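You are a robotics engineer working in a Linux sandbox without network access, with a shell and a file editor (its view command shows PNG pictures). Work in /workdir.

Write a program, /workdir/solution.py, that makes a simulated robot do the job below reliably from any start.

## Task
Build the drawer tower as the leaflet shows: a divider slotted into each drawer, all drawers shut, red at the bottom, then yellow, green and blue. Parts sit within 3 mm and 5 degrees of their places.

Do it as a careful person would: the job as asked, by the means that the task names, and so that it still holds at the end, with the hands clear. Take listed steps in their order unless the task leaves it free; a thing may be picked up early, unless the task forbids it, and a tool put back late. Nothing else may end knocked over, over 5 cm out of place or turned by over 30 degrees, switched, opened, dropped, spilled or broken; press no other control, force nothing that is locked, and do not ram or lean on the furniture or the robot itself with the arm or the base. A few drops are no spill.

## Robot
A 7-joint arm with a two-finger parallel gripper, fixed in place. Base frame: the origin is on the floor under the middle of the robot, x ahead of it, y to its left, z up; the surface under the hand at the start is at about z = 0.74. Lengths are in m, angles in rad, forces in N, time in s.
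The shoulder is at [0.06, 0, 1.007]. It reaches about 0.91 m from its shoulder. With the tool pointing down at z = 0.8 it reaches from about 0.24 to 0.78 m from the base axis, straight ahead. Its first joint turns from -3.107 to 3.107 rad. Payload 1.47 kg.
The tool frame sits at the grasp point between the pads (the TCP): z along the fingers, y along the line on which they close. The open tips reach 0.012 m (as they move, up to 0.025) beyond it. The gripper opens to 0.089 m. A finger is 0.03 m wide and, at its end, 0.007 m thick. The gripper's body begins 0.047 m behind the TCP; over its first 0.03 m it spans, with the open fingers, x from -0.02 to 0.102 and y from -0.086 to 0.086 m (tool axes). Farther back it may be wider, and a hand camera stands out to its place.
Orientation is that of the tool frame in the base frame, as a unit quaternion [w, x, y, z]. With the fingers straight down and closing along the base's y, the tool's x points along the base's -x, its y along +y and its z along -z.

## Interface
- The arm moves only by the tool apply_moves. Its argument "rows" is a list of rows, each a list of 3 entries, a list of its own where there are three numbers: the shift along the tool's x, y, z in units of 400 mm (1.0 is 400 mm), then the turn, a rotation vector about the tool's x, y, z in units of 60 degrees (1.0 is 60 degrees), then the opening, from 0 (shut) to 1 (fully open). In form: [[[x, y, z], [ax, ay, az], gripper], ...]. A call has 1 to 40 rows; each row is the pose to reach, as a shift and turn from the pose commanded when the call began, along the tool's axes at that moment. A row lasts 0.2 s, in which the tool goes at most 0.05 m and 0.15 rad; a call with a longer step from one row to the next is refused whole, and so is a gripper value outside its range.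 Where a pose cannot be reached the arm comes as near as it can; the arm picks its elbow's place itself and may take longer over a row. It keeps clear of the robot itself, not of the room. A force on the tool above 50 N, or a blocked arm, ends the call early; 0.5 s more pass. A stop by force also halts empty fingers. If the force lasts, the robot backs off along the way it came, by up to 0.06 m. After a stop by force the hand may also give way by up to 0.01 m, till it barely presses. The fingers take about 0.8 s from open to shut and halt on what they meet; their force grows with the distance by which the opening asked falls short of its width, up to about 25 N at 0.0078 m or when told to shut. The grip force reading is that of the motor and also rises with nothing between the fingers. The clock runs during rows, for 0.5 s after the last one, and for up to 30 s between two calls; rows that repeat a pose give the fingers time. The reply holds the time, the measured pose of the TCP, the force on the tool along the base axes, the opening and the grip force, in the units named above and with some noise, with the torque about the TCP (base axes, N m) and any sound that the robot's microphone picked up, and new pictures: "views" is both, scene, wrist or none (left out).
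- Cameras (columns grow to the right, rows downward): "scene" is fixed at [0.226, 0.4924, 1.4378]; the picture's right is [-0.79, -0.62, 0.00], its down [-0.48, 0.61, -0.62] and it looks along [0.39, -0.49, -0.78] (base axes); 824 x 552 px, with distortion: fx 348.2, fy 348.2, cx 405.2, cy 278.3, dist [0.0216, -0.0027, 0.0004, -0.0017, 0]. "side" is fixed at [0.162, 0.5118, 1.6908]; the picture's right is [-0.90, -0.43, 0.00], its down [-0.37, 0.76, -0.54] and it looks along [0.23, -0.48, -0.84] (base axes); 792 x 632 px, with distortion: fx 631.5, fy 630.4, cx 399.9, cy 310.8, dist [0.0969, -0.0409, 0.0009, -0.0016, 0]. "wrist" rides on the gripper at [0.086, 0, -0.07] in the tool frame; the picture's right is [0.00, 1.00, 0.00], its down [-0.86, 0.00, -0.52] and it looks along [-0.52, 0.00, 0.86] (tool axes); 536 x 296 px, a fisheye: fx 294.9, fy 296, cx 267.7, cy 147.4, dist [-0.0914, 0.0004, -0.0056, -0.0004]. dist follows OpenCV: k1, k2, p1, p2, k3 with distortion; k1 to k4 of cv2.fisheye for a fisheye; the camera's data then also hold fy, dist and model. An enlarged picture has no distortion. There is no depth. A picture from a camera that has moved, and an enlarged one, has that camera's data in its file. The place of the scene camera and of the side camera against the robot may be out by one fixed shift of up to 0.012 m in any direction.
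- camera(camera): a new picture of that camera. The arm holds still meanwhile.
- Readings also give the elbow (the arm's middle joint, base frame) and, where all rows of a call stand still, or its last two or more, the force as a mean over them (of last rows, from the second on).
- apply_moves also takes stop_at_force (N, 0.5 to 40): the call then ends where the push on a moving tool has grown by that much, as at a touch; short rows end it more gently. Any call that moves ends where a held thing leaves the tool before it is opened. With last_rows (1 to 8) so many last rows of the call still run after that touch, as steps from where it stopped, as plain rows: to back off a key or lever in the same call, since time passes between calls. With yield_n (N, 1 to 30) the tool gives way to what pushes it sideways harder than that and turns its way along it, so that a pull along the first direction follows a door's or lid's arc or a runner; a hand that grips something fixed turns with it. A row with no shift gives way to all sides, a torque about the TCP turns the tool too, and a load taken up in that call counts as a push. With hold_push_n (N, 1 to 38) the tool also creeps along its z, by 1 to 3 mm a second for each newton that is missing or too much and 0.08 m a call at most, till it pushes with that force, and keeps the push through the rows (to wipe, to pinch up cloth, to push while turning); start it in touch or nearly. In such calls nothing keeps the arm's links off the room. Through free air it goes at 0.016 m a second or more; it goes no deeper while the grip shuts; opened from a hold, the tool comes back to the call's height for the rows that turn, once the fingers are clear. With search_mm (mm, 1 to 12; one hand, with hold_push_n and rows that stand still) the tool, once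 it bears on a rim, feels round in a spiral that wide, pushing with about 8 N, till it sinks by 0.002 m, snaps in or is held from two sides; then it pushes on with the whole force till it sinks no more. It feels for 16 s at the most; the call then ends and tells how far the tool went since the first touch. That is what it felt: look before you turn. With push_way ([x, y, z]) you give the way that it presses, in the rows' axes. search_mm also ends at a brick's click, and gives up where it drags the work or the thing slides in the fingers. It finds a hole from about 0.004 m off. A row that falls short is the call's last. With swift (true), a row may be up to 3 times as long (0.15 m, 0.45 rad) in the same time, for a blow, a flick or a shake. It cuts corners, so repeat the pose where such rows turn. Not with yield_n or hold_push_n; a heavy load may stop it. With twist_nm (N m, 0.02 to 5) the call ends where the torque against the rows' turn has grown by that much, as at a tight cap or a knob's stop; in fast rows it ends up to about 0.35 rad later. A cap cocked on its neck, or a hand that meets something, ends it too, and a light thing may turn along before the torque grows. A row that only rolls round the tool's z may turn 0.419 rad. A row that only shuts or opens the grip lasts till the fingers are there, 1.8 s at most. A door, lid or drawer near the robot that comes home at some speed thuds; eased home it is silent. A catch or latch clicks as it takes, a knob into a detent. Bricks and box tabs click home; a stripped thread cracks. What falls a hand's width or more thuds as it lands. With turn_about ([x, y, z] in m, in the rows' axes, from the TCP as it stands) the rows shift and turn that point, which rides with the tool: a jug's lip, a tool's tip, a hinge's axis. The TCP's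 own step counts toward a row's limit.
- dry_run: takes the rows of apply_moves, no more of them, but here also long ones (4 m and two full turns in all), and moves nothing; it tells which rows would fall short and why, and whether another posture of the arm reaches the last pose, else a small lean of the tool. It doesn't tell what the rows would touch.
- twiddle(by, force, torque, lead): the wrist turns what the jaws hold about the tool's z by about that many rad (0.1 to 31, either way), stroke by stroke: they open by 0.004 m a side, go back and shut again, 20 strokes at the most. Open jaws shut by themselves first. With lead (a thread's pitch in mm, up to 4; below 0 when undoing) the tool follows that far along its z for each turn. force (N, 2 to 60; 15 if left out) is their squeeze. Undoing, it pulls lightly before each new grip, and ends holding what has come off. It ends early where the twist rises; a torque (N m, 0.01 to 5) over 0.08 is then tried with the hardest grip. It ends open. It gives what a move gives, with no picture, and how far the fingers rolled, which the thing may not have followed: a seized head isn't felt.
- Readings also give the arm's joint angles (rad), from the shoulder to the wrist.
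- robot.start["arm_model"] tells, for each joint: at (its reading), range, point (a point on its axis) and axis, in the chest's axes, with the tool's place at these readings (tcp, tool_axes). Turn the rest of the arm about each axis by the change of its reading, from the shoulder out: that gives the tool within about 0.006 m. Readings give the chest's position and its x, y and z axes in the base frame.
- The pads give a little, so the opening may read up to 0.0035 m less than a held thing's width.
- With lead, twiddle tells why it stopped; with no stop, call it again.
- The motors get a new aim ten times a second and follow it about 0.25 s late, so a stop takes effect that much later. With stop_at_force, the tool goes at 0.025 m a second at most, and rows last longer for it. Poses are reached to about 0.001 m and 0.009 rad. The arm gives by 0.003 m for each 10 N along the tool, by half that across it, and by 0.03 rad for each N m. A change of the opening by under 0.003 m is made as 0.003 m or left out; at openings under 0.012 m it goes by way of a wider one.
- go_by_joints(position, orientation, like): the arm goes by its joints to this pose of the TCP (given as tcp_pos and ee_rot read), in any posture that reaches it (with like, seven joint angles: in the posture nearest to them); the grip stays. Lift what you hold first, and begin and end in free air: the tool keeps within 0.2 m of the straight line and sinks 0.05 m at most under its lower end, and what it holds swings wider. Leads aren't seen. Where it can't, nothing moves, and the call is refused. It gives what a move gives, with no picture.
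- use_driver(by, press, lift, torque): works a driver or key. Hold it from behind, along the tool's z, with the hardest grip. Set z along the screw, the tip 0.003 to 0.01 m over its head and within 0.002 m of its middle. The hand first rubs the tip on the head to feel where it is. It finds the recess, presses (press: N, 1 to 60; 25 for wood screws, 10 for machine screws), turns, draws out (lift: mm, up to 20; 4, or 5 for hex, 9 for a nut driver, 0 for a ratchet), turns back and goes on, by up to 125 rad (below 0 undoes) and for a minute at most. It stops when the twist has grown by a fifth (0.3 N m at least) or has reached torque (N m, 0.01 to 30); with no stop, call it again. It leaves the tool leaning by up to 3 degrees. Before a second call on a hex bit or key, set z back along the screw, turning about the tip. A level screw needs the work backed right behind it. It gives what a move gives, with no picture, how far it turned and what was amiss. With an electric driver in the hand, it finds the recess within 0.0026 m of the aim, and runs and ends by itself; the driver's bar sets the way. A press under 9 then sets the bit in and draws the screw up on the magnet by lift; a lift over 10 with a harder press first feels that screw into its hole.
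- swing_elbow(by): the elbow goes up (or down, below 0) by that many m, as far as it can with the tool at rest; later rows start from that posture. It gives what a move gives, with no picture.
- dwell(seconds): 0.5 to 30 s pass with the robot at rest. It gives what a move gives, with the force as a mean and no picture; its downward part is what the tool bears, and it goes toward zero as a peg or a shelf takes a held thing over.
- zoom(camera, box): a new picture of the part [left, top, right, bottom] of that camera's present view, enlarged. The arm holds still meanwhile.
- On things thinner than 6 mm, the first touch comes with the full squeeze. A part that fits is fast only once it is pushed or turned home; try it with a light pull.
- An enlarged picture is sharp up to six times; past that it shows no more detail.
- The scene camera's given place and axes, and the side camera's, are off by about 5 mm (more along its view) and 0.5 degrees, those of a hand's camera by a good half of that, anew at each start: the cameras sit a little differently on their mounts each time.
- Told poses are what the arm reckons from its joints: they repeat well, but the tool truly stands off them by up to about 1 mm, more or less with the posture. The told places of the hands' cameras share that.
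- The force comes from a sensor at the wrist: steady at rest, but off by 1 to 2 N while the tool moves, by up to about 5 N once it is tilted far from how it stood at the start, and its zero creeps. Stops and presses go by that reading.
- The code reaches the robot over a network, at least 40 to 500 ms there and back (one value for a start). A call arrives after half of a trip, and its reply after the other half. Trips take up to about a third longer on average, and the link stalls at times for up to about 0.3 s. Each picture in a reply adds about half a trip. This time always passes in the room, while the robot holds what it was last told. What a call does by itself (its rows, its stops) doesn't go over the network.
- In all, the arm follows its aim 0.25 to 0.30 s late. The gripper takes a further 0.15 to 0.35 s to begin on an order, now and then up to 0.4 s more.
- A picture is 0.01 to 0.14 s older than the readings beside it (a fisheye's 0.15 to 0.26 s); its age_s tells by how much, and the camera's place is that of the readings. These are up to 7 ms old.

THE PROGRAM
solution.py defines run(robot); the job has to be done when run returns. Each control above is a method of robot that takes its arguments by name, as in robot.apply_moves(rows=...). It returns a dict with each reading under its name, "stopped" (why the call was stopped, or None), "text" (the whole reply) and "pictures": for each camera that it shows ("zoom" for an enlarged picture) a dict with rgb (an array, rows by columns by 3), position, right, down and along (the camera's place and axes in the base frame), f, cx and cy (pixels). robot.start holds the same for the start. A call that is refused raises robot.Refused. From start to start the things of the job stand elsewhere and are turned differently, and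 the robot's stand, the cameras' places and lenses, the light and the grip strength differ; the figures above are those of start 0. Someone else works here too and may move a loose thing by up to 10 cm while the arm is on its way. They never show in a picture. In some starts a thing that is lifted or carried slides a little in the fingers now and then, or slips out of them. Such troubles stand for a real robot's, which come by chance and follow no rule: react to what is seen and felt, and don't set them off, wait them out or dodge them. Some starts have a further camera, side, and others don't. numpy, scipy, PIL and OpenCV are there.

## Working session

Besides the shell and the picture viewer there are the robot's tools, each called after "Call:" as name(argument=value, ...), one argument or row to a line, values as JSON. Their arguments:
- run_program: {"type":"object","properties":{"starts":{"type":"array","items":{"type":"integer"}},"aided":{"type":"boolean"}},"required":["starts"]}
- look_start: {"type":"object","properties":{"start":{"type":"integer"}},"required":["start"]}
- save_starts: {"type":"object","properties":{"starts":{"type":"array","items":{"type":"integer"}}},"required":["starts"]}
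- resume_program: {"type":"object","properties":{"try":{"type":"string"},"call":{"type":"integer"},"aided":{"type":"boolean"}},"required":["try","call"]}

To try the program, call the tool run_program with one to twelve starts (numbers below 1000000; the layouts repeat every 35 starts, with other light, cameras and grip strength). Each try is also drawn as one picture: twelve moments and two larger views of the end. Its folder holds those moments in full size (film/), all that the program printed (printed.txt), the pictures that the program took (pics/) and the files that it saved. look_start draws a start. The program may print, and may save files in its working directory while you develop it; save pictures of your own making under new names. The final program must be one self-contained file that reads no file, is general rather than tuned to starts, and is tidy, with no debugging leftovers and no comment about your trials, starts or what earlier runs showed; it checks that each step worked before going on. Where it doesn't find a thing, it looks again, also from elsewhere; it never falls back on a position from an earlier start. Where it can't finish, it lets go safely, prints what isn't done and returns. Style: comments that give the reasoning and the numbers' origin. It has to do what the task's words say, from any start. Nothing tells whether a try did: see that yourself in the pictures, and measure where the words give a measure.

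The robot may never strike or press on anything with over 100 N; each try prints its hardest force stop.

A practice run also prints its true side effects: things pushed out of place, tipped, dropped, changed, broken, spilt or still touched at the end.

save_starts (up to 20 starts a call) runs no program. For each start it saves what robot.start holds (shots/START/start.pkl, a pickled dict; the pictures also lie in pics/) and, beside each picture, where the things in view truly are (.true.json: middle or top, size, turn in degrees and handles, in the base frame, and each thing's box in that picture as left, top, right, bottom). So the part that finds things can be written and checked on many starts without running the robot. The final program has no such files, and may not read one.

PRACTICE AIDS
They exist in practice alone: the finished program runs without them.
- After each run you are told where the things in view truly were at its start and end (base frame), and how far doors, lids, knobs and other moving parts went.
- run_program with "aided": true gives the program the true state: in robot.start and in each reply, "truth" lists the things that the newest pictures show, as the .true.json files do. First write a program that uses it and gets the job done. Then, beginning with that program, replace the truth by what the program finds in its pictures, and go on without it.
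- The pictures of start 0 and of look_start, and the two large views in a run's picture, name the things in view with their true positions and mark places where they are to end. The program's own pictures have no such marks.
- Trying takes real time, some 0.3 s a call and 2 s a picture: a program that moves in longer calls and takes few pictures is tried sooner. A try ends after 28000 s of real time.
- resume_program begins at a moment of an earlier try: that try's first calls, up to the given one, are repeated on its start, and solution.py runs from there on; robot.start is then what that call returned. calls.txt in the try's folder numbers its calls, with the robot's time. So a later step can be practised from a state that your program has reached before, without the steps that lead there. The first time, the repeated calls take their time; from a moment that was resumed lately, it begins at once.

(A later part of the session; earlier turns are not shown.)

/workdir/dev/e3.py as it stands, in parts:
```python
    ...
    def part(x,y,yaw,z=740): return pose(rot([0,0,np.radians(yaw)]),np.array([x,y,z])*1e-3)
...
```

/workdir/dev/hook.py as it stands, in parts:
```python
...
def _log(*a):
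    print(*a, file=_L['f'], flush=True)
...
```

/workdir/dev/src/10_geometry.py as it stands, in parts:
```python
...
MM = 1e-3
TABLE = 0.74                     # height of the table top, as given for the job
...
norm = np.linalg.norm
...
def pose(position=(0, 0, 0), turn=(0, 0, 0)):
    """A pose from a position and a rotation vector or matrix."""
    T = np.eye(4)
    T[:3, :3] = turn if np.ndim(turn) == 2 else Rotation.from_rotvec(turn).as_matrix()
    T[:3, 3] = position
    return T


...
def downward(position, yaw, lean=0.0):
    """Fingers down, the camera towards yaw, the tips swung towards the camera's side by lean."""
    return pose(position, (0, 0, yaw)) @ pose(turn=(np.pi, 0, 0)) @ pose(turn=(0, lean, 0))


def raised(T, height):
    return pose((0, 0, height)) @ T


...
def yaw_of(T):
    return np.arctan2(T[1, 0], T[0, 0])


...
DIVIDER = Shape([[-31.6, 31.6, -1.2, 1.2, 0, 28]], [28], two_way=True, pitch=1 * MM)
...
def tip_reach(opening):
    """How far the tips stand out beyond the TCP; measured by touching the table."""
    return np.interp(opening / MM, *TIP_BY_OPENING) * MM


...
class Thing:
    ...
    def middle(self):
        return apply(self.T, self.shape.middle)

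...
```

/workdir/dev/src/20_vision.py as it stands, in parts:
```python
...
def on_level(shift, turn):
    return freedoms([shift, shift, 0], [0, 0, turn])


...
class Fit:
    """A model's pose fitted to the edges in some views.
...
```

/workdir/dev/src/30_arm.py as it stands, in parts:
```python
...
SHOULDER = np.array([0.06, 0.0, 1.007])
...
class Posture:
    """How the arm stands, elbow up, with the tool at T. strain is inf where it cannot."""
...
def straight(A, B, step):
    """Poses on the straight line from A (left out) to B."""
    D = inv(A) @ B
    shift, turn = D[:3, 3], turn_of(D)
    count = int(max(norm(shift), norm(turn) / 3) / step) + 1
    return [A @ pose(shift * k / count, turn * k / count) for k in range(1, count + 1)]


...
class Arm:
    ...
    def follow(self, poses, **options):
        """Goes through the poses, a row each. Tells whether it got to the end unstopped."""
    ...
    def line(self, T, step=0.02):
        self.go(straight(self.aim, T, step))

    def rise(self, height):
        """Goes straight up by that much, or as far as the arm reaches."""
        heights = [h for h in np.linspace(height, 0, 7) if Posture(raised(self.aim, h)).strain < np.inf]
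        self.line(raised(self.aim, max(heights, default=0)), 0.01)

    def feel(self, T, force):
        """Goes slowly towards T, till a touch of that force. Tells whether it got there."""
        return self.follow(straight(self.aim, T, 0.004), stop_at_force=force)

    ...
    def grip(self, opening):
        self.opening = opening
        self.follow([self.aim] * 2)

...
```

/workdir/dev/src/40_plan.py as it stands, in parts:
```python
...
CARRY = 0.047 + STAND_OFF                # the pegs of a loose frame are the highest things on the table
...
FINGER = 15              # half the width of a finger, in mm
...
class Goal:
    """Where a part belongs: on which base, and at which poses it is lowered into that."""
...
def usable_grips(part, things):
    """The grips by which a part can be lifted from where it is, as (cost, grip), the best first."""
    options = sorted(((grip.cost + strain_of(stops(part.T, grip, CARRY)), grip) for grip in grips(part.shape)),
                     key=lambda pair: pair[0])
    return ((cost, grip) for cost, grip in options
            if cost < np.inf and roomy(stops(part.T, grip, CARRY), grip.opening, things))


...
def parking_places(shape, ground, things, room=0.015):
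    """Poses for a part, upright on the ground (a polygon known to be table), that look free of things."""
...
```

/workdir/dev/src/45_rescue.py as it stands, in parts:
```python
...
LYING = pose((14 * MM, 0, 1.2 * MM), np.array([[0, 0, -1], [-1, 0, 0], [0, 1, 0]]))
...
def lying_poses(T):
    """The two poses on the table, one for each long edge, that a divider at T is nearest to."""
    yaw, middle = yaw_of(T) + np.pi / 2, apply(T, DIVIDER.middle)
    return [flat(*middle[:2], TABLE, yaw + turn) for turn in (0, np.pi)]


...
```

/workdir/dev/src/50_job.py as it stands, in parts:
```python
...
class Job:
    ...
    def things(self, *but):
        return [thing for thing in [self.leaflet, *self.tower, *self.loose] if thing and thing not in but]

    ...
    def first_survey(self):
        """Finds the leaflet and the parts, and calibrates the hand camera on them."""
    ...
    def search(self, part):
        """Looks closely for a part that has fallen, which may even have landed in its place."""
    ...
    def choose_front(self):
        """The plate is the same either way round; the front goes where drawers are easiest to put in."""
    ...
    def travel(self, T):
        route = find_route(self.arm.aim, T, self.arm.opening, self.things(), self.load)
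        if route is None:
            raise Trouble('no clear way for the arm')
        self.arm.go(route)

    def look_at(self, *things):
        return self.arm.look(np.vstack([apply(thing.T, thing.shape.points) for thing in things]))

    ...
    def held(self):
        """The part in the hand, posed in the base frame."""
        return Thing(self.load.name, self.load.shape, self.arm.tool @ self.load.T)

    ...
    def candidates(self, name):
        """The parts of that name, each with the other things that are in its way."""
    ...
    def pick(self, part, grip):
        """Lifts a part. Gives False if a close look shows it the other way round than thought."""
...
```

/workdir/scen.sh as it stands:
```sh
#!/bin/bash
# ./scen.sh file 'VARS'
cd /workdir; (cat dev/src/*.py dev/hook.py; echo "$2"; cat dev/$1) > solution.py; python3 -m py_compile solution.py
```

```bash
cd /workdir; sed -n 1,330p dev/src/50_job.py
```

```text
# ---------------------------------------------------------------- the job

STEPS = [name for colour in ('red', 'yellow', 'green', 'blue')
         for name in ('frame', colour + ' drawer', 'divider')] + ['cover']


def survey_stations(turn):
    """Poses that show the whole table; turn sets them aside, for a look from elsewhere.

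    The way goes out along an arc with the camera looking straight down (it is set 0.54 rad to the
    fingers), twice raising its eye to the leaflet, and back along an inner arc for what the fingers hid.
    """
    outer = [(0.45, 1.2, 0, 0, 0.9) if abs(azimuth) == 0.2 else (0.51, 1.14, 0, 0, 0.54) for azimuth in OUTER_ARC]
    inner = [(0.37, 1.06, spin, 0, 0.25) for spin in (0.6, 0, -0.6)]
    return [from_polar(azimuth + turn, *rest) for azimuth, rest in zip((*OUTER_ARC, 0.7, 0, -0.7), outer + inner)]


OUTER_ARC = (-0.8, -0.4, -0.2, 0, 0.2, 0.4, 0.8)

# The room that the hand needs round the tower, most of it in front; no part is parked there.
TOWER_YARD = Solid([[-85, 85, -135, 85, 0, 50]])

# Where to try next, in steps of a goal's play, when a part lands on an edge instead of going in.
NUDGES = [(0, 0), (0, 0), (1, 0), (-1, 0), (0, 1), (2, 0), (-2, 0), (0, -1),
          (1, 1), (-1, 1), (3, 0), (-3, 0), (1, -1), (-1, -1)]

SURE = 0.33              # a close fit matches by 0.45 to 0.9 on the part, and by under 0.3 off it
PATIENCE = 7             # setbacks in a row, without a part built in, before the job is given up


class Job:
    def __init__(self, robot):
        self.arm = Arm(robot)
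        self.leaflet = None
        self.tower = []                  # the plate, and the parts built onto it
        self.loose = []                  # the other parts, and the dividers' block
        self.slots = BLOCK_SLOTS         # the slots that still hold a divider
        self.ground = None               # a polygon that is known to be table
        self.load = None                 # the part in the hand, posed in the tool frame
        self.grip = None                 # how it was taken
        self.origin = None               # and from where
        self.lost = []                   # parts that have to be searched for, posed as last known
        self.setbacks = 0

    # -- what is where

    def things(self, *but):
        return [thing for thing in [self.leaflet, *self.tower, *self.loose] if thing and thing not in but]

    @property
    def to_do(self):
        return STEPS[max(0, len(self.tower) - 1):]

    @property
    def block(self):
        return next((thing for thing in self.loose if thing.name == 'block'), None)

    @property
    def strays(self):
        """The loose parts that a survey would miss."""
        return [thing for thing in self.loose if thing.shape is DIVIDER or not thing.standing]

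    def goal(self):
        name = self.to_do[0]
        bases = (DRAWER,) if name == 'divider' else (FRAME, PLATE)
        return Goal(name, [thing for thing in self.tower if thing.shape in bases][-1])

    def wanted(self, found=()):
        """The names and shapes of what has to be about besides the tower and the things found."""
        shapes = {'frame': FRAME, 'cover': COVER}
        wanted = ([(name, shapes.get(name, DRAWER)) for name in self.to_do if name != 'divider']
                  + [('block', block_with(self.slots))] + ([] if self.tower else [('plate', PLATE)]))
        for thing in found:
            if (thing.name, thing.shape) in wanted:
                wanted.remove((thing.name, thing.shape))
        return wanted

    def sweep(self, stations, points=None):
        views = []
        for T in stations:
            if find_route(self.arm.aim, T, self.arm.opening, self.things()):
                self.travel(T)
                views.append(self.arm.look(points))
        if not views:
            raise Trouble('the arm has no way to a place from which to look')
        return views

    def first_survey(self):
        """Finds the leaflet and the parts, and calibrates the hand camera on them."""
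        arm, stations = self.arm, survey_stations(0.07 * self.setbacks)
        arm.grip(FULL_OPENING)
        arm.rise(max(0, 1.12 - arm.aim[2, 3]))
        arm.unwind(stations[0])
        views = self.sweep(stations)
        self.leaflet = find_leaflet(views)
        self.loose = find_parts(views, self.wanted(), [self.leaflet])
        arm.mount_error = calibrate(views, self.loose, arm.mount_error)

        # Close views from all sides settle the camera's place for the distance it will work at.
        part = min(self.loose, key=lambda thing: norm(thing.middle[:2] - [0.48, 0]))
        close = self.sweep(stations_round(part.middle, 0.12, self.things()))
        self.loose = find_parts(views, self.wanted(), [self.leaflet], self.loose)
        arm.mount_error = calibrate(views + close, self.loose, arm.mount_error)
        self.ground = ground_under(self.loose)
        if self.wanted(self.loose):
            self.survey()

    def survey(self):
        """Looks over the whole table again, since something is not where it was."""
        self.arm.grip(FULL_OPENING)
        if len(self.tower) == 1:
            self.loose.append(self.tower.pop())
        views, before, block = [], self.loose, self.block
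        fallen = self.strays
        for turn in (0.1, -0.15):
            views += self.sweep(survey_stations(turn * (-1) ** int(self.setbacks)))
            self.find_tower(views, fallen)
            self.loose = fallen + find_parts(views, self.wanted(fallen), [self.leaflet, *self.tower, *fallen], before)
            if not self.wanted(self.loose):
                break
        # From afar its empty slots look like dividers, so the block is taken not to have been turned round.
        if block and self.block and gap(block.T, self.block.T)[1] > np.pi / 2:
            self.block.T = self.block.T @ flat(0, 0, 0, np.pi)

    def find_tower(self, views, fallen):
        """Follows the tower, by its top frame, should it have been pushed aside."""
        frames = [thing for thing in self.tower if thing.shape is FRAME]
        if not frames:
            return
        top = frames[-1]

        def fit_at(T):
            others = [Thing('', thing.shape, T @ inv(top.T) @ thing.T) for thing in self.tower if thing is not top]
            return Fit(FRAME, T, views, on_level(6 * MM, 0.07), others + fallen)

        fit = fit_at(top.T)
        if fit.match < SURE:
            places = rim_places(views, FRAME, 6, free_cells([]), pose((0, 0, top.T[2, 3] - TABLE)),
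                                yaw_of(top.T) + np.radians(np.arange(-60, 61, 4)))
            fit = max((fit_at(T) for T in places if gap(T, top.T)[0] < 0.12), key=lambda f: f.match, default=fit)
        if fit.match > SURE and gap(fit.T, top.T)[0] > 2 * MM:
            push = fit.T @ inv(top.T)
            for thing in self.tower:
                thing.T = push @ thing.T

    def search(self, part):
        """Looks closely for a part that has fallen, which may even have landed in its place."""
        self.arm.grip(FULL_OPENING)
        goal, things, finds = self.goal(), self.things(), [(LIKELY, None)]
        for way in (0, 1, 1j, -1, -1j):
            spot = part.middle[:2] + 0.13 * np.array([way.real, way.imag])
            tops = [thing.middle[2] for thing in self.things(self.leaflet) if norm(thing.middle[:2] - spot) < 0.09]
            spot = np.r_[spot, np.mean([TABLE + 0.01, max(tops, default=TABLE)])]
            stations = stations_round(spot, 0.18 + spot[2] - TABLE, things)
            if len(stations) > 2:
                views = self.sweep(stations, spot + 0.1 * np.vstack([np.eye(3), -np.eye(3)] * 2))
                finds.append(find_fallen(views, part, spot, [part.T, self.origin, goal.home], things))
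            if finds[-1][0] > CERTAIN:
                break
        T = max(finds, key=lambda find: find[0])[1]
        if T is not None:
            self.lost.remove(part)
            if part.name == goal.name and goal.met_by(T):
                self.tower.append(Thing(part.name, part.shape, goal.home))
            else:
                self.loose.append(Thing(part.name, part.shape, T))

    def choose_front(self):
        """The plate is the same either way round; the front goes where drawers are easiest to put in."""
        plate = next((thing for thing in self.loose if thing.name == 'plate'), None)
        if plate is None:
            raise Trouble('the foot plate is not to be seen')
        self.loose.remove(plate)

        def trouble_with(T):
            goals = [Goal('drawer', Thing('frame', FRAME, raised(T, z * MM))) for z in (12, 132)]
            return (sum(goal.best([self.leaflet])[0] for goal in goals)
                    + 0.3 * min(1, goals[0].best(self.things())[0]))

        plate.T = min((plate.T, plate.T @ flat(0, 0, 0, np.pi)), key=trouble_with)
        self.tower = [plate]

    # -- moving about

    def travel(self, T):
        route = find_route(self.arm.aim, T, self.arm.opening, self.things(), self.load)
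        if route is None:
            raise Trouble('no clear way for the arm')
        self.arm.go(route)

    def look_at(self, *things):
        return self.arm.look(np.vstack([apply(thing.T, thing.shape.points) for thing in things]))

    def holds(self):
        return self.load is not None and abs(self.arm.width - self.grip.width) < 1.5 * MM

    def held(self):
        """The part in the hand, posed in the base frame."""
        return Thing(self.load.name, self.load.shape, self.arm.tool @ self.load.T)

    def tool_for(self, T):
        """The tool's pose that puts the part in the hand at T."""
        return T @ inv(self.load.T)

    def measure_load(self):
        """Measures the part in the hand anew. Gives the view, or None if it did not show the part.

        The pads fix the part across themselves; along them it may have slid or turned. A little
        play across them is allowed for the camera's own errors, which the base shares.
        """
        if not self.holds():
            raise Trouble(f'the {self.load.name} is no longer between the fingers')
        view, tool, shape = self.look_at(self.held()), self.arm.tool, self.load.shape
        slid = self.load.T @ self.grip.T
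        start = tool @ pose(slid[:3, 3] * [1, 0, 1], turn_of(slid) * [0, 1, 0]) @ inv(self.grip.T)
        along = np.cross(tool[:3, 1], start[:3, 2])
        axes = np.c_[along, tool[:3, 1], np.cross(along, tool[:3, 1])]
        lever = apply(start, shape.middle) - apply(tool, 0.014 * UP)

        def fit_from(T, slide):
            return Fit(shape, T, [view], freedoms([slide, MM, slide], [0, 20 * slide, 0.006], axes, lever), self.things())

        # A divider held by its faces is seen edge on, which does not show a slide; that has to be felt.
        edge_on = shape is DIVIDER and self.grip.width < NARROW
        fit = fit_from(start, 0 if edge_on else 2 * MM)
        if edge_on and fit.seen < 0.1:
            return view
        for slide in () if edge_on else (8 * MM, 16 * MM, 8 * MM):
            far = fit_from(fit.T, slide)
            if far.match > fit.match + 0.03:
                fit = fit_from(far.T, 2 * MM)
            elif fit.match > SURE:
                break
        if fit.match < SURE:
            return None
        self.load.T = inv(tool) @ fit.T
        return view

    # -- picking and putting down

    def candidates(self, name):
        """The parts of that name, each with the other things that are in its way."""
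        parts = [(part, self.things(part)) for part in self.loose if part.name == name]
        if name == 'divider' and self.block and not parts:
            for y in self.slots:
                rest = Thing('block', block_with(tuple(slot for slot in self.slots if slot != y)), self.block.T)
                parts.append((Thing(name, DIVIDER, rest.T @ pose((0, y * MM, 4 * MM))), self.things(self.block) + [rest]))
        return parts

    def pick(self, part, grip):
        """Lifts a part. Gives False if a close look shows it the other way round than thought."""
        arm = self.arm
        seen = part if part in self.loose else self.block
        within = inv(seen.T) @ part.T
        arm.grip(grip.opening)
        self.travel(part.T @ grip.hover)
        # The height is left a little free here as at the tower, so that the camera's errors cancel.
        basis = freedoms([4 * MM, 4 * MM, 1.5 * MM], [0, 0, 0.04]) if seen.standing else any_way(4 * MM, 0.04)
        if seen.shape is DIVIDER:
            basis = freedoms([MM, 3 * MM, 0], [0, 0, 0.04], seen.T[:3, :3])
        start = levelled(seen.T, TABLE) if seen.standing else seen.T
        fit = either_way(seen.shape, start, [self.look_at(seen)], basis, self.things(seen))
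        if fit.match < SURE:
            raise Trouble(f'the {seen.name} is not where it was')
        seen.T = fit.T
        if gap(fit.T, start)[1] > 1:
            return False
        part.T = seen.T @ within
        arm.line(part.T @ grip.hover)
        if not arm.feel(part.T @ grip.T, 5):
            raise Trouble(f'the fingers met something on their way to the {part.name}')
        arm.grip(0)
        self.load, self.grip, self.origin = Thing(part.name, part.shape, inv(arm.tool) @ part.T), grip, part.T
        self.load.T[1, 3] = inv(grip.T)[1, 3]          # closing has centred it between the pads
        if seen is part:
            self.loose.remove(part)
        if not self.holds() or (seen is part and self.measure_load() is None):
            self.let_go()
            raise Trouble(f'the fingers did not close on the {part.name}')
        if seen is not part:
            self.slots = tuple(y for y in self.slots if abs(y * MM - within[1, 3]) > MM)
            seen.shape = block_with(self.slots)
        down, clear, up = (part.T @ raised(grip.T, height) for height in (0, 0.012, CARRY))
        arm.go(straight(down, clear, 0.004) + straight(clear, up, 0.015))
        self.measure_load()
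        return True

    def let_go(self):
        self.arm.grip(self.grip.opening)
        self.load = None
        self.arm.rise(0.045)

    def park(self, place):
        """Stands the part in the hand on the table."""
        self.travel(self.tool_for(raised(place, CARRY)))
        # A part that cannot be measured may hang lower than thought, and so touch down early.
        slack = 4 * MM if self.measure_load() else 0.025
        self.arm.line(self.tool_for(raised(place, CARRY)))
        self.arm.feel(self.tool_for(raised(place, -MM)), 3)
        self.measure_load()
        part = self.held()
        if part.middle[2] - part.shape.middle[2] > TABLE + slack:
            self.loose.append(Thing('obstacle', FRAME, place))
            raise Trouble(f'something stands where the {part.name} was to be put down')
        self.loose.append(Thing(part.name, part.shape, levelled(part.T, TABLE)))
        self.let_go()

    def put_down(self):
        """Parks the part in the hand near where it came from, as it now lies in the fingers."""
        grip = Grip(inv(self.load.T), self.grip.width, self.grip.opening)
        place = levelled(self.origin, TABLE)
        if not can_park(self.load.shape, grip, place, self.things(), 2 * MM):
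            way = plan_parking(Thing('', self.load.shape, place), [(0, grip)], self.things(), [], self.ground)[1]
            place = place if way is None else way[1]
        self.park(place)

    def shift(self, part, goal=None, away_from=None):
        """Moves a part to a free place, from which it is easy to take to its goal if it has one."""
        things = self.things(part)
        keep_out = [Thing('', TOWER_YARD, thing.T) for thing in (self.tower[0], away_from)] if away_from else []
        holds = list(itertools.islice(usable_grips(part, things), 5))
        way = plan_parking(part, holds, things, keep_out, self.ground, goal)[1]
        if way is not None and self.pick(part, way[0]):
            self.park(way[1])
        return way is not None

    def fetch(self, goal):
        """Gets the next part into the hand, by way of the table where need be; gives its seat."""
        for _ in range(6):
```

```bash
cd /workdir; sed -n 330,640p dev/src/50_job.py; cat dev/scen_pinch.py; cat dev/scen_inj.py; cat dev/hook.py
```

```text
        for _ in range(6):
            plans = []
            for part, things in self.candidates(goal.name):
                cost, way = plan_direct(part.T, goal, things)
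                # Parts near the tower go first, which makes room there.
                plans.append((cost + 2 * norm(part.middle - apply(self.tower[0].T, np.array([0, -0.1, 0]))),
                              cost, part, way))
            if not plans:
                raise Trouble(f'no {goal.name} is to be seen')
            _, cost, part, way = min(plans, key=lambda plan: plan[0])
            least, ideal = goal.best([self.leaflet, *self.tower])
            if ideal is None:
                break
            if cost > least + 0.55 and part.shape is not DIVIDER and self.shift(part, goal):
                continue
            if way is not None:
                seat = self.sight(goal, *way)
                if self.pick(part, way[0]):
                    return seat
            elif not self.make_room(part, goal, *ideal):
                break
        raise Trouble(f'no way to take the {goal.name} to the tower')

    def make_room(self, part, goal, grip, seat):
        """Moves aside a loose part that is in the hand's way, at the tower or at this part."""
        needs = [(stops(seat, grip, goal.rise), grip)]
        needs += [(stops(part.T, hold, CARRY), hold)
                  for _, hold in itertools.islice(usable_grips(part, [self.leaflet, *self.tower]), 3)]
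        return any(self.shift(other, away_from=part)
                   for poses, hold in needs for other in list(self.loose)
                   if other not in (part, self.block) and not roomy(poses, hold.opening, [other]))

    # -- building in

    def sight(self, goal, grip, seat):
        """Measures the base before a part in the hand hides it, and gives the seat as it then is.

        The hand is turned as it will be with the part, so the camera's errors cancel.
        """
        base, T = goal.base, raised(seat @ grip.T, goal.rise)
        ahead = np.cross(T[:3, 1], UP)
        centred = pose(0.7 * ahead * ((base.middle - T[:3, 3]) @ ahead)) @ T
        self.arm.grip(NARROW)
        self.travel(centred if Posture(centred).strain < np.inf and roomy([centred], NARROW, self.things()) else T)
        fit = Fit(base.shape, base.T, [self.look_at(base)], freedoms([3 * MM, 3 * MM, 1.5 * MM], [0, 0, 0.02]),
                  self.things(base))
        if fit.match < SURE:
            raise Trouble(f'the {base.name} is not where it was')
        seat, base.T = fit.T @ inv(base.T) @ seat, fit.T
        return seat

    def check(self, goal):
        """Measures the part in the hand, and makes sure of what can be seen of the base under it."""
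        view, base = self.measure_load(), goal.base
        if view is None:
            raise Trouble(f'the {goal.name} does not look as it should in the fingers')
        fit = Fit(base.shape, base.T, [view], on_level(3 * MM, 0.02), self.things(base) + [self.held()])
        if fit.seen > 0.09 and fit.match < SURE:
            raise Trouble(f'the {base.name} is no longer where it was')

    def height_over(self, seat):
        return (self.held().middle - apply(seat, self.load.shape.middle))[2]

    def lower(self, goal, seat):
        """Lowers the part by touch, trying a little aside whenever it lands on an edge."""
        arm = self.arm
        poses = [self.tool_for(raised(seat, height)) for height in (0, goal.rise)]
        if strain_of(poses) == np.inf or clearance(poses[0], self.grip.opening, self.things()) < -2 * MM:
            raise Trouble(f'the {goal.name} has slid too far in the fingers')
        arm.line(poses[1])
        # How far over its seat a part may seem to be when it is down; a divider's height is hard to see.
        slack = 12 * MM if goal.shape is DIVIDER else 2.5 * MM
        for nudge in NUDGES:
            aimed = pose(goal.base.T[:3, :2] @ (goal.play * nudge)) @ seat
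            arm.feel(self.tool_for(raised(aimed, goal.mouth + 7 * MM)), 3)
            self.check(goal)
            arm.settle(self.tool_for(raised(aimed, goal.mouth + 4 * MM)))
            touched = not arm.feel(self.tool_for(raised(aimed, -4 * MM)), 3)
            if 1.5 * MM < self.height_over(seat) < 0.65 * goal.mouth:
                # It has gone in, but rubs on the tapers that centre it.
                touched = not arm.feel(raised(arm.aim, -self.height_over(seat) - 4 * MM), 7)
            self.check(goal)
            if not touched:
                raise Trouble(f'there is nothing under the {goal.name}')
            if self.height_over(seat) < slack:
                return aimed
            if goal.shape is DIVIDER:
                self.load.T = inv(arm.tool) @ raised(self.held().T, min(0, goal.mouth - self.height_over(seat)))
            arm.line(raised(arm.aim, goal.mouth + 7 * MM - min(self.height_over(seat), goal.mouth)))
        raise Trouble(f'the {goal.name} does not go into its place')

    def shut(self, goal, lowered):
        """Slides the drawer in, swinging its back end aside if that meets a post.

        It is steered home by sight, since a push that could be felt would shift the light tower.
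        """
        arm = self.arm
        lifted = raised(lowered, self.height_over(lowered) + 0.6 * MM)
        for swing in (0, 0, 1, -1, 2, -2, 3, -3):
            start = lifted @ pose((0, -44 * MM, 0), (0, 0, 0.005 * swing)) @ pose((0, 44 * MM, 0))
            arm.settle(self.tool_for(start))
            still_open = goal.out
            for _ in range(3):
                free = arm.feel(pose(goal.home[:3, 1] * still_open) @ arm.aim, 2)
                self.check(goal)
                still_open = -(inv(goal.home) @ self.held().T)[1, 3]
                if still_open < (0.7 * MM if free else 1.5 * MM):
                    return
                if not free:
                    break
        raise Trouble(f'the {goal.name} does not shut')

    def build_in(self, goal, seat):
        if goal.shape in (FRAME, COVER):
            # The pegs have half a millimetre of play, which must not add up from tier to tier.
            drift = (self.tower[0].middle - goal.base.middle) * [1, 1, 0]
            seat = pose(np.clip(drift, -0.4 * MM, 0.4 * MM)) @ seat
        self.travel(self.tool_for(raised(seat, goal.rise)))
        self.check(goal)
        lowered = self.lower(goal, seat)
        if goal.out:
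            self.shut(goal, lowered)
        self.lost.append(self.held())
        self.let_go()
        part = Thing(goal.name, goal.shape, goal.home)
        fit = Fit(part.shape, part.T, [self.look_at(part)], any_way(2 * MM, 0.03), self.things())
        if fit.match < SURE or not goal.met_by(fit.T):
            raise Trouble(f'the {goal.name} does not sit in its place')
        self.tower.append(part)
        self.lost.pop()

    # -- putting right what has fallen

    def reach_down(self, part, grip):
        """Closes the fingers on a fallen divider, with their tips on whatever it lies on."""
        arm, at = self.arm, part.T @ grip.T
        arm.grip(grip.opening)
        self.travel(raised(at, 0.04))
        fit = Fit(DIVIDER, part.T, [self.look_at(part)], on_level(2 * MM, 0.02), self.things(part))
        if fit.seen > 0.2 and fit.match < SURE:
            raise Trouble('the fallen divider is not where it was')
        at = fit.T @ grip.T
        arm.line(raised(at, 0.04))
        advance = at[:3, 2] * (tip_reach(grip.width) - tip_reach(grip.opening))
        if not arm.feel(pose(-advance) @ raised(at, -3 * MM), 2.5):
            if arm.aim[2, 3] > at[2, 3] + 6 * MM:
                raise Trouble('the fingers met something on their way to the fallen divider')
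            # The tips move forward as they close; they are to end pressing by a millimetre, about 4 N.
            arm.follow([raised(arm.aim, -advance[2] - MM)])
        # With the full squeeze they would ride up over an edge so thin, so they ask for about 10 N.
        arm.grip(max(0, grip.width - 4.5 * MM))
        self.loose.remove(part)
        self.lost.append(part)
        if arm.width < arm.opening + 1.2 * MM:
            arm.grip(grip.opening)
            raise Trouble('the fingers did not close on the fallen divider')
        self.grip = Grip(inv(fit.T) @ arm.tool, arm.width, grip.opening)
        self.load = Thing('divider', DIVIDER, inv(self.grip.T))
        self.lost.remove(part)
        arm.rise(CARRY)

    def set_down(self):
        """Lowers the part in the hand till it touches, and lets go; where it ends has to be seen."""
        self.arm.feel(raised(self.arm.aim, TABLE - 2 * MM - apply(self.held().T, self.load.shape.hull)[:, 2].min()), 2.5)
        self.lost.append(self.held())
        self.let_go()

    def stand_up(self, part, things):
        """Takes a divider that lies on the table by its ends, and stands it on its edge."""
        lying = min(lying_poses(part.T), key=lambda T: end_grip_cost(T, things))
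        if not alike(DIVIDER, part.T, lying @ LYING, 2.5 * MM, 0.08) or end_grip_cost(lying, things) == np.inf:
            return False
        upright = Thing(part.name, DIVIDER, lying @ flat(0, 0, 0, -np.pi / 2))
        way = plan_parking(upright, [(0, END_GRIP)], things, [], self.ground)[1]
        if way is None:
            return False
        part.T = lying @ LYING
        self.reach_down(part, END_GRIP)
        self.travel(self.tool_for(raised(way[1], CARRY)))
        # On an edge of 2.4 mm it topples from a tilt of 5 degrees on, so its angle in the fingers counts.
        self.measure_load()
        self.arm.settle(self.tool_for(raised(way[1], 0.01)))
        self.set_down()
        return True

    def lay_out(self, part, things, play=3.5 * MM, squeeze=0.0):
        """Seizes a divider however it lies, and lays it on the table where there is room to stand it up."""
        for _, grip in sorted(snatches(part.T, things, play, squeeze), key=lambda pair: pair[0])[:4]:
            tool = plan_laying(part.T, grip, things, self.ground)
            if tool is not None:
                self.reach_down(part, grip)
                self.travel(raised(tool, TABLE + CARRY - apply(part.T, DIVIDER.hull)[:, 2].min()))
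                self.set_down()
                return True
        return False

    def drag(self, part, things):
        """Slides a divider under the fingertips, away from whatever leaves them no room."""
        arm, plan = self.arm, plan_drag(part.T, things)
        if plan is None:
            return False
        tool, shift = plan
        arm.grip(0)
        self.travel(raised(tool, 0.04))
        self.loose.remove(part)
        self.lost.append(part)
        if not arm.feel(raised(tool, -4 * MM), 2) and arm.aim[2, 3] < tool[2, 3] + 4 * MM:
            arm.wipe(shift, 3)
            part.T = pose(shift) @ part.T
        arm.rise(0.045)
        return True

    def right_divider(self, part):
        """Brings a fallen divider one step nearer to standing on the table."""
        things = self.things(part)
        # Behind a drawer's ribs there are but 3.4 mm to spare for a finger.
        if not (self.stand_up(part, things) or self.lay_out(part, things) or self.drag(part, things)
                or self.lay_out(part, things, 1.6 * MM, 1.5 * MM)):
            raise Trouble('no way to take the fallen divider')
        self.search(self.lost[-1])

    def rescue(self, part):
        if part.shape is DIVIDER:
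            self.right_divider(part)
        elif not self.shift(part, away_from=self.tower[0]):
            raise Trouble(f'no way to take the fallen {part.name}')

    def in_need(self, part):
        """Whether a stray part has to be put right before the building goes on."""
        if part.shape is not DIVIDER:
            return True
        return tilt_of(part.T) > 0.15 or not any(grip.final for _, grip in usable_grips(part, self.things(part)))

    # -- the whole

    def free_hand(self):
        """Gets the hand empty and clear after a setback."""
        if self.load and not self.holds():
            self.lost.append(self.held())
            self.load = None
        if self.load is None:
            self.arm.grip(max(self.arm.width, NARROW))
        self.arm.rise(0.06)
        if self.load and self.grip in grips(self.load.shape):
            self.put_down()
        elif self.load:
            self.set_down()

    def regroup(self):
        """After a setback, finds out anew where everything is."""
        self.free_hand()
        for part in self.strays:
            self.loose.remove(part)
            self.lost.append(part)
        for part in list(self.lost):
            self.search(part)
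        if self.to_do:
            self.survey()
        self.lost = [part for part in self.lost if part.shape is DIVIDER or (part.name, part.shape) in self.wanted(self.loose)]

    def build(self):
        upset = False
        while self.to_do and self.setbacks < PATIENCE:
            try:
                if self.ground is None:
                    self.first_survey()
                elif upset:
                    self.regroup()
                elif not self.tower:
                    self.choose_front()
                elif any(map(self.in_need, self.strays)):
                    self.setbacks += 0.5
                    self.rescue(next(filter(self.in_need, self.strays)))
                elif self.lost:
                    raise Trouble(f'the fallen {self.lost[0].name} is not to be seen')
                else:
                    goal = self.goal()
                    self.build_in(goal, self.fetch(goal))
                    self.setbacks = 0
                upset = False
            except Trouble as trouble:
                print(f'Setback: {trouble}.')
                self.setbacks, upset = self.setbacks + 1, True

    def finish(self):
        """Leaves the hand empty and clear of everything."""
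        with suppress(Trouble):
            self.free_hand()
        with suppress(Trouble):
            if self.load:
                self.set_down()
        with suppress(Trouble):
            self.travel(from_polar(0, 0.37, 1.1))
        print('Not built in: ' + ', '.join(self.to_do) + '.' if self.to_do else 'The tower is built.')


def run(robot):
    job = Job(robot)
    job.build()
    job.finish()

def _scenario(job):
    job.first_survey(); job.choose_front(); arm = job.arm
    job.goal = lambda: Goal('frame', job.tower[0])
    (c, grip), part = min([(next(usable_grips(p, th), (np.inf, None)), p) for p, th in job.candidates('divider')], key=lambda x: x[0][0])
    job.pick(part, grip)
    ps = [p for p in parking_places(DIVIDER, job.ground, job.things(), .07)]; p = min(ps, key=lambda p: abs(norm(p[:2,3]-SHOULDER[:2])-.55)); xy = p[:2, 3]; az = np.arctan2(xy[1], xy[0]-.06)
    job.travel(downward((*xy, TABLE + CARRY + 0.04), az+.7) ); arm.line(downward((*xy, TABLE + 0.046), az+.7) @ pose(turn=(.3, 0, 0)))
    arm.grip(0.02); job.lost.append(job.held()); job.load = None; arm.rise(.05); job.search(job.lost[-1]); part = job.loose[-1]
    for k, (axis, short, press) in enumerate(TRIALS):
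        part.T = lying_poses(part.T)[0] @ LYING; w = (.028, .0632)[axis]; op = w + .007
        def tool():
            m = part.middle; ys = [yaw_of(part.T) + axis*np.pi/2 + t for t in (0, np.pi)]
            return min((downward((*m[:2], TABLE + tip_reach(op)), y) for y in ys), key=lambda T: abs(Posture(T).roll))
        arm.grip(op); job.travel(raised(tool(), .04))
        for _ in range(2):
            f = Fit(DIVIDER, part.T, [job.look_at(part)], on_level(10*MM, .1), job.things(part)); part.T = f.T
        at = tool(); arm.line(raised(at, .02)); arm.feel(raised(at, -3*MM), 2); z0 = arm.tool[2, 3]
        arm.follow([raised(arm.aim, tip_reach(w) - tip_reach(op) - press*.3*MM)]*2); F0 = arm.reading['ft_force'][2]
        arm.grip(max(0, w - short*MM)); arm.follow([arm.aim]*2); r = arm.reading; z1 = arm.tool[2, 3]; top = raised(arm.aim, .015)
        arm.follow(straight(arm.aim, top, .004) + [top]*2); r2 = arm.reading
        _log(f"TRIAL axis {axis} short {short} press {press} m {f.match:.2f} touch {(z0-at[2,3])*1e3:.1f} F0 {F0} closed w {r['grip_width']*1e3:.1f} gf {r['gripper_force']} F {r['ft_force'][2]} dz {(z1-z0)*1e3:.1f} lifted w {r2['grip_width']*1e3:.1f} gf {r2['gripper_force']}")
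        arm.feel(raised(arm.aim, -.02), 1.5); arm.follow([raised(arm.aim, .001)]); arm.grip(op); arm.follow(straight(arm.aim, raised(arm.aim, .04), .01))
def _run(robot): _scenario(Job(robot))

# ======== SCENARIO: the real job, with drops injected while a part is carried ========
# SEED; SHAPES (which parts); TIMES (range after the lift); EACH (drops per part); TIERS
STEPS = STEPS[:3 * TIERS] + (['cover'] if TIERS == 4 else [])
_I = dict(at=None, count={}, dice=None)
_call2 = Arm.call
def _ci(self, control, **k):
    j = _L['job']
    if control == 'apply_moves' and j and j.load and _I['at'] is not None and self.opening == 0:
        rows = k['rows']; n = max(0, int((_I['at'] - self.reading['clock'] - 0.6) / 0.2))
        if n < len(rows):
            _I['at'] = None; o = (j.grip.width + 0.011) / FULL_OPENING
            rows = [r[:2] + [0 if i < n else o] for i, r in enumerate((rows + rows[-1:] * 4)[:n + 4])]
            r = _call2(self, control, **dict(k, rows=rows))
            r = _call2(self, control, rows=[[[0, 0, 0], [0, 0, 0], o]] * 2)
            r = dict(_call2(self, control, rows=[[[0, 0, 0], [0, 0, 0], 0]] * 2)); r['stopped'] = 'stopped: the held thing left the tool (injected)'
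            _log('DROP', j.load.name, 'in', _sys._getframe(4).f_code.co_name, 'at', np.array(r['tcp_pos']) * 1e3)
            return r
    return _call2(self, control, **k)
Arm.call = _ci
_grip = Arm.grip
def _gi(self, opening):
    _grip(self, opening); j = _L['job']; fr = _sys._getframe(1)
    if opening == 0 and fr.f_code.co_name == 'pick':
        if _I['dice'] is None: _I['dice'] = np.random.default_rng(int(abs(j.tower[0].T[0, 3]) * 1e3) + SEED)
        part, key = fr.f_locals['part'], len(j.tower)
        if any(s in part.name for s in SHAPES) and _I['count'].get(key, 0) < EACH:
            _I['count'][key] = _I['count'].get(key, 0) + 1; _I['at'] = self.reading['clock'] + _I['dice'].uniform(*TIMES)
    elif opening > 0: _I['at'] = None
Arm.grip = _gi


# ======== DEV HOOK ========
import pickle as _pk, time as _tm, traceback as _tb, sys as _sys
np.set_printoptions(suppress=True, linewidth=200, precision=1)
_L = dict(f=None, views=[], n=0, calls=0, job=None)
def _log(*a):
    print(*a, file=_L['f'], flush=True)
def _d(A, B):
    D = inv(A) @ B
    return np.r_[D[:3, 3], turn_of(D)] * 1e3
_print = print
def print(*a, **k):
    if 'file' in k: return _print(*a, **k)
    _log('PRINT', *a)
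    if _L.get('echo'): _print(*a)
_follow = Arm.follow
def _f(self, poses, **o):
    T = poses[-1]; ok = _follow(self, poses, **o); r = self.reading
    _log(f"  t={r['clock']:.0f} {_sys._getframe(1).f_code.co_name}/{_sys._getframe(2).f_code.co_name} n={len(poses)} z={r['tcp_pos'][2]:.4f} err", np.r_[self.tool[:3,3]-T[:3,3], turn_of(self.tool@inv(T))]*1e3, 'F', r['ft_force'], 'w', r['grip_width'], 'j3 %.2f j6 %.2f j7 %.2f'%tuple(r['joint angles'][i] for i in (2,5,6)), (r['stopped'] or '')[:90], r.get('sound') or '')
    return ok
Arm.follow = _f
_call = Arm.call
def _c(self, control, **k):
    T = self.tool; r = _call(self, control, **k)
    if control == 'swing_elbow': _log(f"  t={r['clock']:.0f} swing j3 {self.reading['joint angles'][2]:.2f} -> {r['joint angles'][2]:.2f}", (np.array(r['tcp_pos'])-T[:3,3])*1e3, r['stopped'] or '')
    return r
Arm.call = _c
_look = Arm.look
def _lk(self, points=None):
    v = _look(self, points); v.id = _L['n']; _L['n'] += 1; v.fits = []; j = _L['job']
    v.rec = dict(id=v.id, jpg=cv2.imencode('.png', v.rgb)[1], f=v.f, centre=v.centre, told=v.told, tool=v.tool, width=self.width, M=self.mount_error, fits=v.fits,
                 things=[(t.name, t.shape.boxes, t.T.copy()) for t in j.things()], load=j.load and (j.load.name, j.load.T.copy()), by=_sys._getframe(2).f_code.co_name)
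    _L['views'].append(v.rec); return v
Arm.look = _lk
_fit = Fit.__init__
def _ft(self, shape, T, views, basis, *a, **k):
    _fit(self, shape, T, views, basis, *a, **k); fr = _sys._getframe(1); st = []
    while fr: st.append(fr.f_code.co_name); fr = fr.f_back
    if not {'find_parts', 'calibrate', 'find_leaflet', 'find_fallen'} & set(st):
        nm = {id(FRAME): 'frame', id(DRAWER): 'drawer', id(DIVIDER): 'divider', id(COVER): 'cover', id(PLATE): 'plate'}.get(id(shape), 'block')
        _log(f"    fit v{[v.id for v in views]} {[s for s in st if s[0]!='<' and s not in ('either_way','fit_from','fit_at')][0]} {nm} m={self.match:.2f} seen={self.seen:.2f} f={views[-1].f:.0f} d", _d(T, self.T))
        for v in views: v.fits.append((nm, shape.boxes, T, self.T, self.match))
Fit.__init__ = _ft
def _wrap(name):
    fn = getattr(Job, name)
    def w(self, *a, **k):
        _log('>', name, *[getattr(x, 'name', '') for x in a], *[('grip', x.T[:3,3]*1e3, round(float(x.cost),2)) for x in a if isinstance(x, Grip)], f'cpu {_tm.process_time():.0f}')
        r = fn(self, *a, **k)
        if 'survey' in name: _log('  M', _d(np.eye(4), self.arm.mount_error), [(t.name, np.round(t.middle[:2]*1e3,1).tolist(), round(float(np.degrees(yaw_of(t.T))),1)) for t in self.things()])
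        return r
    setattr(Job, name, w)
for _n in ('first_survey', 'survey', 'sight', 'pick', 'park', 'build_in', 'regroup', 'search', 'put_down', 'stand_up', 'lay_out', 'reach_down', 'set_down', 'drag', 'make_room', 'shift'):
    if hasattr(Job, _n): _wrap(_n)
_init = Job.__init__
def _i(self, robot): _L['job'] = self; _init(self, robot)
Job.__init__ = _i
_run = run
def run(robot):
    _L.update(f=open('log.txt', 'w'), views=[], n=0)
    try: _run(robot)
    except Exception: _log(_tb.format_exc()); _print(_tb.format_exc()[-600:])
    finally:
        _pk.dump(_L['views'], open('views.pkl', 'wb')); j = _L['job']; _log('END', len(j.tower), 'clock', j.arm.reading['clock'], f'cpu {_tm.process_time():.0f}')
_ff = find_fallen
def find_fallen(views, part, spot, guesses, things):
    w, T = _ff(views, part, spot, guesses, things); tr = _L['job'].arm.reading.get('truth') and _L.get('truth')
    views[0].rec['search'] = dict(ids=[v.id for v in views], name=part.name, spot=spot, guesses=guesses)
    if _L.get('truth'):
        c = [np.array(t['centre']) for t in _L['truth'] if all(k in t['name'] for k in part.name.split())]
        if c: _log('PRINT off %.0f' % (min(norm(x - apply(T, part.shape.middle)) for x in c) * 1e3))
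    return w, T
_call0 = Arm.call
def _c0(self, control, **k):
    r = _call0(self, control, **k)
    if control == 'zoom' and r.get('truth'): _L['truth'] = r['truth']
    return r
Arm.call = _c0
```

```bash
cd /workdir; cat > dev/scen_pinch.py <<'EOF'

def _scenario(job):
    job.first_survey(); job.choose_front(); arm = job.arm
    job.goal = lambda: Goal('frame', job.tower[0])
    (c, grip), part = min([(next(usable_grips(p, th), (np.inf, None)), p) for p, th in job.candidates('divider')], key=lambda x: x[0][0])
    job.pick(part, grip)
    ps = [p for p in parking_places(DIVIDER, job.ground, job.things(), .06)]; p = min(ps, key=lambda p: abs(norm(p[:2,3]-SHOULDER[:2])-RAD)); xy = p[:2, 3]; az = np.arctan2(xy[1], xy[0]-.06)
    job.travel(downward((*xy, TABLE + CARRY + 0.04), az+.7) ); arm.line(downward((*xy, TABLE + 0.046), az+.7) @ pose(turn=(.3, 0, 0)))
    arm.grip(0.02); job.lost.append(job.held()); job.load = None; arm.rise(.05); job.search(job.lost[-1]); part = job.loose[-1]
    for k, (axis, lean, short, press) in enumerate(TRIALS):
        part.T = lying_poses(part.T)[0] @ LYING; w = (.028, .0632)[axis]; op = w + .007
        def tool():
            m = part.middle; ys = [yaw_of(part.T) + axis*np.pi/2 + t for t in (0, np.pi)]
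            return min((downward((*m[:2], TABLE), y, lean) @ pose((FINGER*MM*np.sign(lean), 0, -tip_reach(op))) for y in ys), key=lambda T: Posture(T).strain + .1*abs(Posture(T).roll))
        arm.grip(op); job.travel(raised(tool(), .04))
        for _ in range(2):
            f = Fit(DIVIDER, part.T, [job.look_at(part)], on_level(10*MM, .1), job.things(part)); part.T = f.T
        if f.match < .4:
            job.loose.remove(part); job.lost.append(part); job.search(part); part = job.loose[-1]; part.T = lying_poses(part.T)[0] @ LYING
            arm.grip(op); job.travel(raised(tool(), .04)); f = Fit(DIVIDER, part.T, [job.look_at(part)], on_level(5*MM, .1), job.things(part)); part.T = f.T
        at = tool(); arm.line(raised(at, .02)); arm.feel(raised(at, -3*MM), 2.5); z0 = arm.tool[2, 3]; Ft = arm.reading['ft_force'][2]
        adv = at[:3, 2] * (tip_reach(w) - tip_reach(op))
        arm.follow([raised(arm.aim, -adv[2] - press*MM)]*3); F0 = arm.reading['ft_force'][2]; roll = np.arcsin(arm.tool[2, 1])
        arm.grip(max(0, w - short*MM)); arm.follow([arm.aim]*2); r = arm.reading; z1 = arm.tool[2, 3]; top = raised(arm.aim, .015)
        arm.follow(straight(arm.aim, top, .004) + [top]*2); r2 = arm.reading
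        _log(f"TRIAL ax {axis} lean {lean} short {short} press {press} r {norm(part.middle[:2]-SHOULDER[:2]):.2f} m {f.match:.2f} touch {(z0-at[2,3])*1e3:.1f} roll {roll*1e3:.0f} Ft {Ft} F0 {F0} closed w {r['grip_width']*1e3:.1f} gf {r['gripper_force']} F {r['ft_force'][2]} dz {(z1-z0)*1e3:.1f} lifted w {r2['grip_width']*1e3:.1f} gf {r2['gripper_force']} F {r2['ft_force'][2]}")
        arm.feel(raised(arm.aim, -.02), 2.5); arm.follow([raised(arm.aim, .001)]); arm.grip(op); arm.follow(straight(arm.aim, raised(arm.aim, .04), .01))
def _run(robot): _scenario(Job(robot))
EOF
./scen.sh scen_pinch.py "RAD=.64; TRIALS=[(0,l,s,p) for p in (1,2.5) for l in (0,.35) for s in (2,4.5,10)]"
```

```text
(no output)
```

Call:
run_program(
  starts=[2,6,8],
  aided=true,
)

```text
start 2: the program ran to its end; ended at 369 s after 223 calls; force stops 0; side effects: none; picture: runs/020_start2/film.png
truly, at the start (base frame, m): weighted foot plate middle [0.705, -0.071, 0.749], turned -116.0 degrees; tier frame middle [0.478, 0.067, 0.763], turned -58.0 degrees; red stacking drawer middle [0.712, -0.38, 0.757], turned 164.0 degrees; black divider middle [0.474, -0.455, 0.758], turned -90.0 degrees; tier frame middle [0.678, 0.07, 0.763], turned -95.0 degrees; yellow stacking drawer middle [0.504, -0.185, 0.757], turned -108.0 degrees; black divider middle [0.51, -0.455, 0.758], turned -90.0 degrees; tier frame middle [0.546, 0.299, 0.763], turned -92.0 degrees; green stacking drawer middle [0.714, -0.219, 0.757], turned -98.0 degrees; black divider middle [0.546, -0.455, 0.758], turned -90.0 degrees; tier frame middle [0.733, 0.212, 0.763], turned 93.0 degrees; blue stacking drawer middle [0.527, -0.321, 0.757], turned -79.0 degrees; black divider middle [0.582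, -0.455, 0.758], turned -90.0 degrees; tower top cover middle [0.732, -0.553, 0.754], turned 125.0 degrees
truly, at the end (base frame, m): weighted foot plate middle [0.705, -0.071, 0.749], turned -116.0 degrees; tier frame middle [0.478, 0.067, 0.763], turned -58.0 degrees; red stacking drawer middle [0.712, -0.38, 0.757], turned 164.0 degrees; black divider middle [0.474, -0.455, 0.758], turned -90.0 degrees; tier frame middle [0.678, 0.07, 0.763], turned -95.0 degrees; yellow stacking drawer middle [0.504, -0.185, 0.757], turned -108.0 degrees; black divider middle [0.51, -0.455, 0.758], turned -90.0 degrees; tier frame middle [0.546, 0.299, 0.763], turned -92.0 degrees; green stacking drawer middle [0.714, -0.219, 0.757], turned -98.0 degrees; black divider middle [0.594, 0.182, 0.741], turned -116.0 degrees; tier frame middle [0.733, 0.212, 0.763], turned 93.0 degrees; blue stacking drawer middle [0.527, -0.321, 0.757], turned -79.0 degrees; black divider middle [0.582, -0.455, 0.758], turned -90.0 degrees; tower top cover middle [0.732, -0.553, 0.754], turned 125.0 degrees
truly, parts that move: door lever turns from 0 (shut) to 40 (open) degrees: -0 at the start, -0 to -0 on the way, -0 at the end

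start 6: the program ran to its end; ended at 383 s after 224 calls; force stops 0; side effects: none; picture: runs/020_start6/film.png
truly, at the start (base frame, m): weighted foot plate middle [0.639, -0.017, 0.749], turned 63.0 degrees; tier frame middle [0.471, 0.061, 0.763], turned -104.0 degrees; red stacking drawer middle [0.627, -0.286, 0.757], turned -82.0 degrees; black divider middle [0.426, -0.432, 0.758], turned -73.0 degrees; tier frame middle [0.652, 0.14, 0.763], turned 7.0 degrees; yellow stacking drawer middle [0.461, -0.112, 0.757], turned -102.0 degrees; black divider middle [0.461, -0.422, 0.758], turned -73.0 degrees; tier frame middle [0.475, 0.325, 0.763], turned 96.0 degrees; green stacking drawer middle [0.656, -0.16, 0.757], turned -83.0 degrees; black divider middle [0.495, -0.411, 0.758], turned -73.0 degrees; tier frame middle [0.663, 0.328, 0.763], turned 155.0 degrees; blue stacking drawer middle [0.45, -0.237, 0.757], turned 90.0 degrees; black divider middle [0.53, -0.401, 0.758], turned -73.0 degrees; tower top cover middle [0.716, -0.444, 0.754], turned 141.0 degrees; divider block middle [0.478, -0.417, 0.746], turned -73.0 degrees
truly, at the end (base frame, m): weighted foot plate middle [0.639, -0.017, 0.749], turned 63.0 degrees; tier frame middle [0.471, 0.061, 0.763], turned -104.0 degrees; red stacking drawer middle [0.627, -0.286, 0.757], turned -82.0 degrees; black divider middle [0.426, -0.432, 0.758], turned -73.0 degrees; tier frame middle [0.652, 0.14, 0.763], turned 7.0 degrees; yellow stacking drawer middle [0.461, -0.112, 0.757], turned -102.0 degrees; black divider middle [0.461, -0.422, 0.758], turned -73.0 degrees; tier frame middle [0.475, 0.325, 0.763], turned 96.0 degrees; green stacking drawer middle [0.656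, -0.16, 0.757], turned -83.0 degrees; black divider middle [0.495, -0.411, 0.758], turned -73.0 degrees; tier frame middle [0.663, 0.328, 0.763], turned 155.0 degrees; blue stacking drawer middle [0.45, -0.237, 0.757], turned 90.0 degrees; black divider middle [0.536, 0.216, 0.741], turned -112.0 degrees; tower top cover middle [0.716, -0.444, 0.754], turned 141.0 degrees; drawer tower leaflet middle [0.901, -0.038, 0.873], turned -90.0 degrees
truly, parts that move: door lever turns from 0 (shut) to 40 (open) degrees: -0 at the start, -0 to -0 on the way, -0 at the end

start 8: the program ran to its end; ended at 134 s after 50 calls; force stops 0; side effects: dt divider1 is still touched; picture: runs/020_start8/film.png
truly, at the start (base frame, m): weighted foot plate middle [0.589, -0.034, 0.749], turned 79.0 degrees; tier frame middle [0.62, 0.139, 0.763], turned 46.0 degrees; red stacking drawer middle [0.779, -0.339, 0.757], turned -40.0 degrees; black divider middle [0.5, -0.446, 0.758], turned -94.0 degrees; tier frame middle [0.791, 0.037, 0.763], turned 88.0 degrees; yellow stacking drawer middle [0.544, -0.165, 0.757], turned -82.0 degrees; black divider middle [0.536, -0.448, 0.758], turned -94.0 degrees; tier frame middle [0.538, 0.378, 0.763], turned -86.0 degrees; green stacking drawer middle [0.749, -0.185, 0.757], turned -93.0 degrees; black divider middle [0.572, -0.451, 0.758], turned -94.0 degrees; tier frame middle [0.707, 0.324, 0.763], turned 56.0 degrees; blue stacking drawer middle [0.587, -0.292, 0.757], turned -92.0 degrees; black divider middle [0.608, -0.453, 0.758], turned -94.0 degrees; tower top cover middle [0.724, -0.532, 0.754], turned -57.0 degrees; divider block middle [0.554, -0.45, 0.746], turned -94.0 degrees
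truly, at the end (base frame, m): weighted foot plate middle [0.589, -0.034, 0.749], turned 79.0 degrees; tier frame middle [0.62, 0.139, 0.763], turned 46.0 degrees; red stacking drawer middle [0.779, -0.339, 0.757], turned -40.0 degrees; black divider middle [0.5, -0.446, 0.758], turned -94.0 degrees; tier frame middle [0.791, 0.037, 0.763], turned 88.0 degrees; yellow stacking drawer middle [0.544, -0.165, 0.757], turned -82.0 degrees; black divider middle [0.722, 0.187, 0.823], turned -125.0 degrees; tier frame middle [0.538, 0.378, 0.763], turned -86.0 degrees; green stacking drawer middle [0.749, -0.185, 0.757], turned -93.0 degrees; black divider middle [0.572, -0.451, 0.758], turned -94.0 degrees; tier frame middle [0.707, 0.324, 0.763], turned 56.0 degrees; blue stacking drawer middle [0.587, -0.292, 0.757], turned -92.0 degrees; black divider middle [0.608, -0.453, 0.758], turned -94.0 degrees; tower top cover middle [0.724, -0.532, 0.754], turned -57.0 degrees; drawer tower leaflet middle [0.974, -0.054, 0.873], turned -92.0 degrees
truly, parts that move: door lever turns from 0 (shut) to 40 (open) degrees: -0 at the start, -0 to -0 on the way, -0 at the end
~~~~~~^^^^^^^^^^^^
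  File "solution.py", line 2159, in _scenario
    job.travel(downward((*xy, TABLE + CARRY + 0.04), az+.7) ); arm.line(downward((*xy, TABLE + 0.046), az+.7) @ pose(turn=(.3, 0, 0)))
                                                               ~~~~~~~~^^^^^^^^^^^^^^^^^^^^^^^^^^^^^^^^^^^^^^^^^^^^^^^^^^^^^^^^^^^^^^^
  File "solution.py", line 1050, in line
    self.go(straight(self.aim, T, step))
    ~~~~~~~^^^^^^^^^^^^^^^^^^^^^^^^^^^^^
  File "solution.py", line 1047, in go
    raise Trouble('the arm falls short of its aim')
<run_path>.Trouble: the arm falls short of its aim
```

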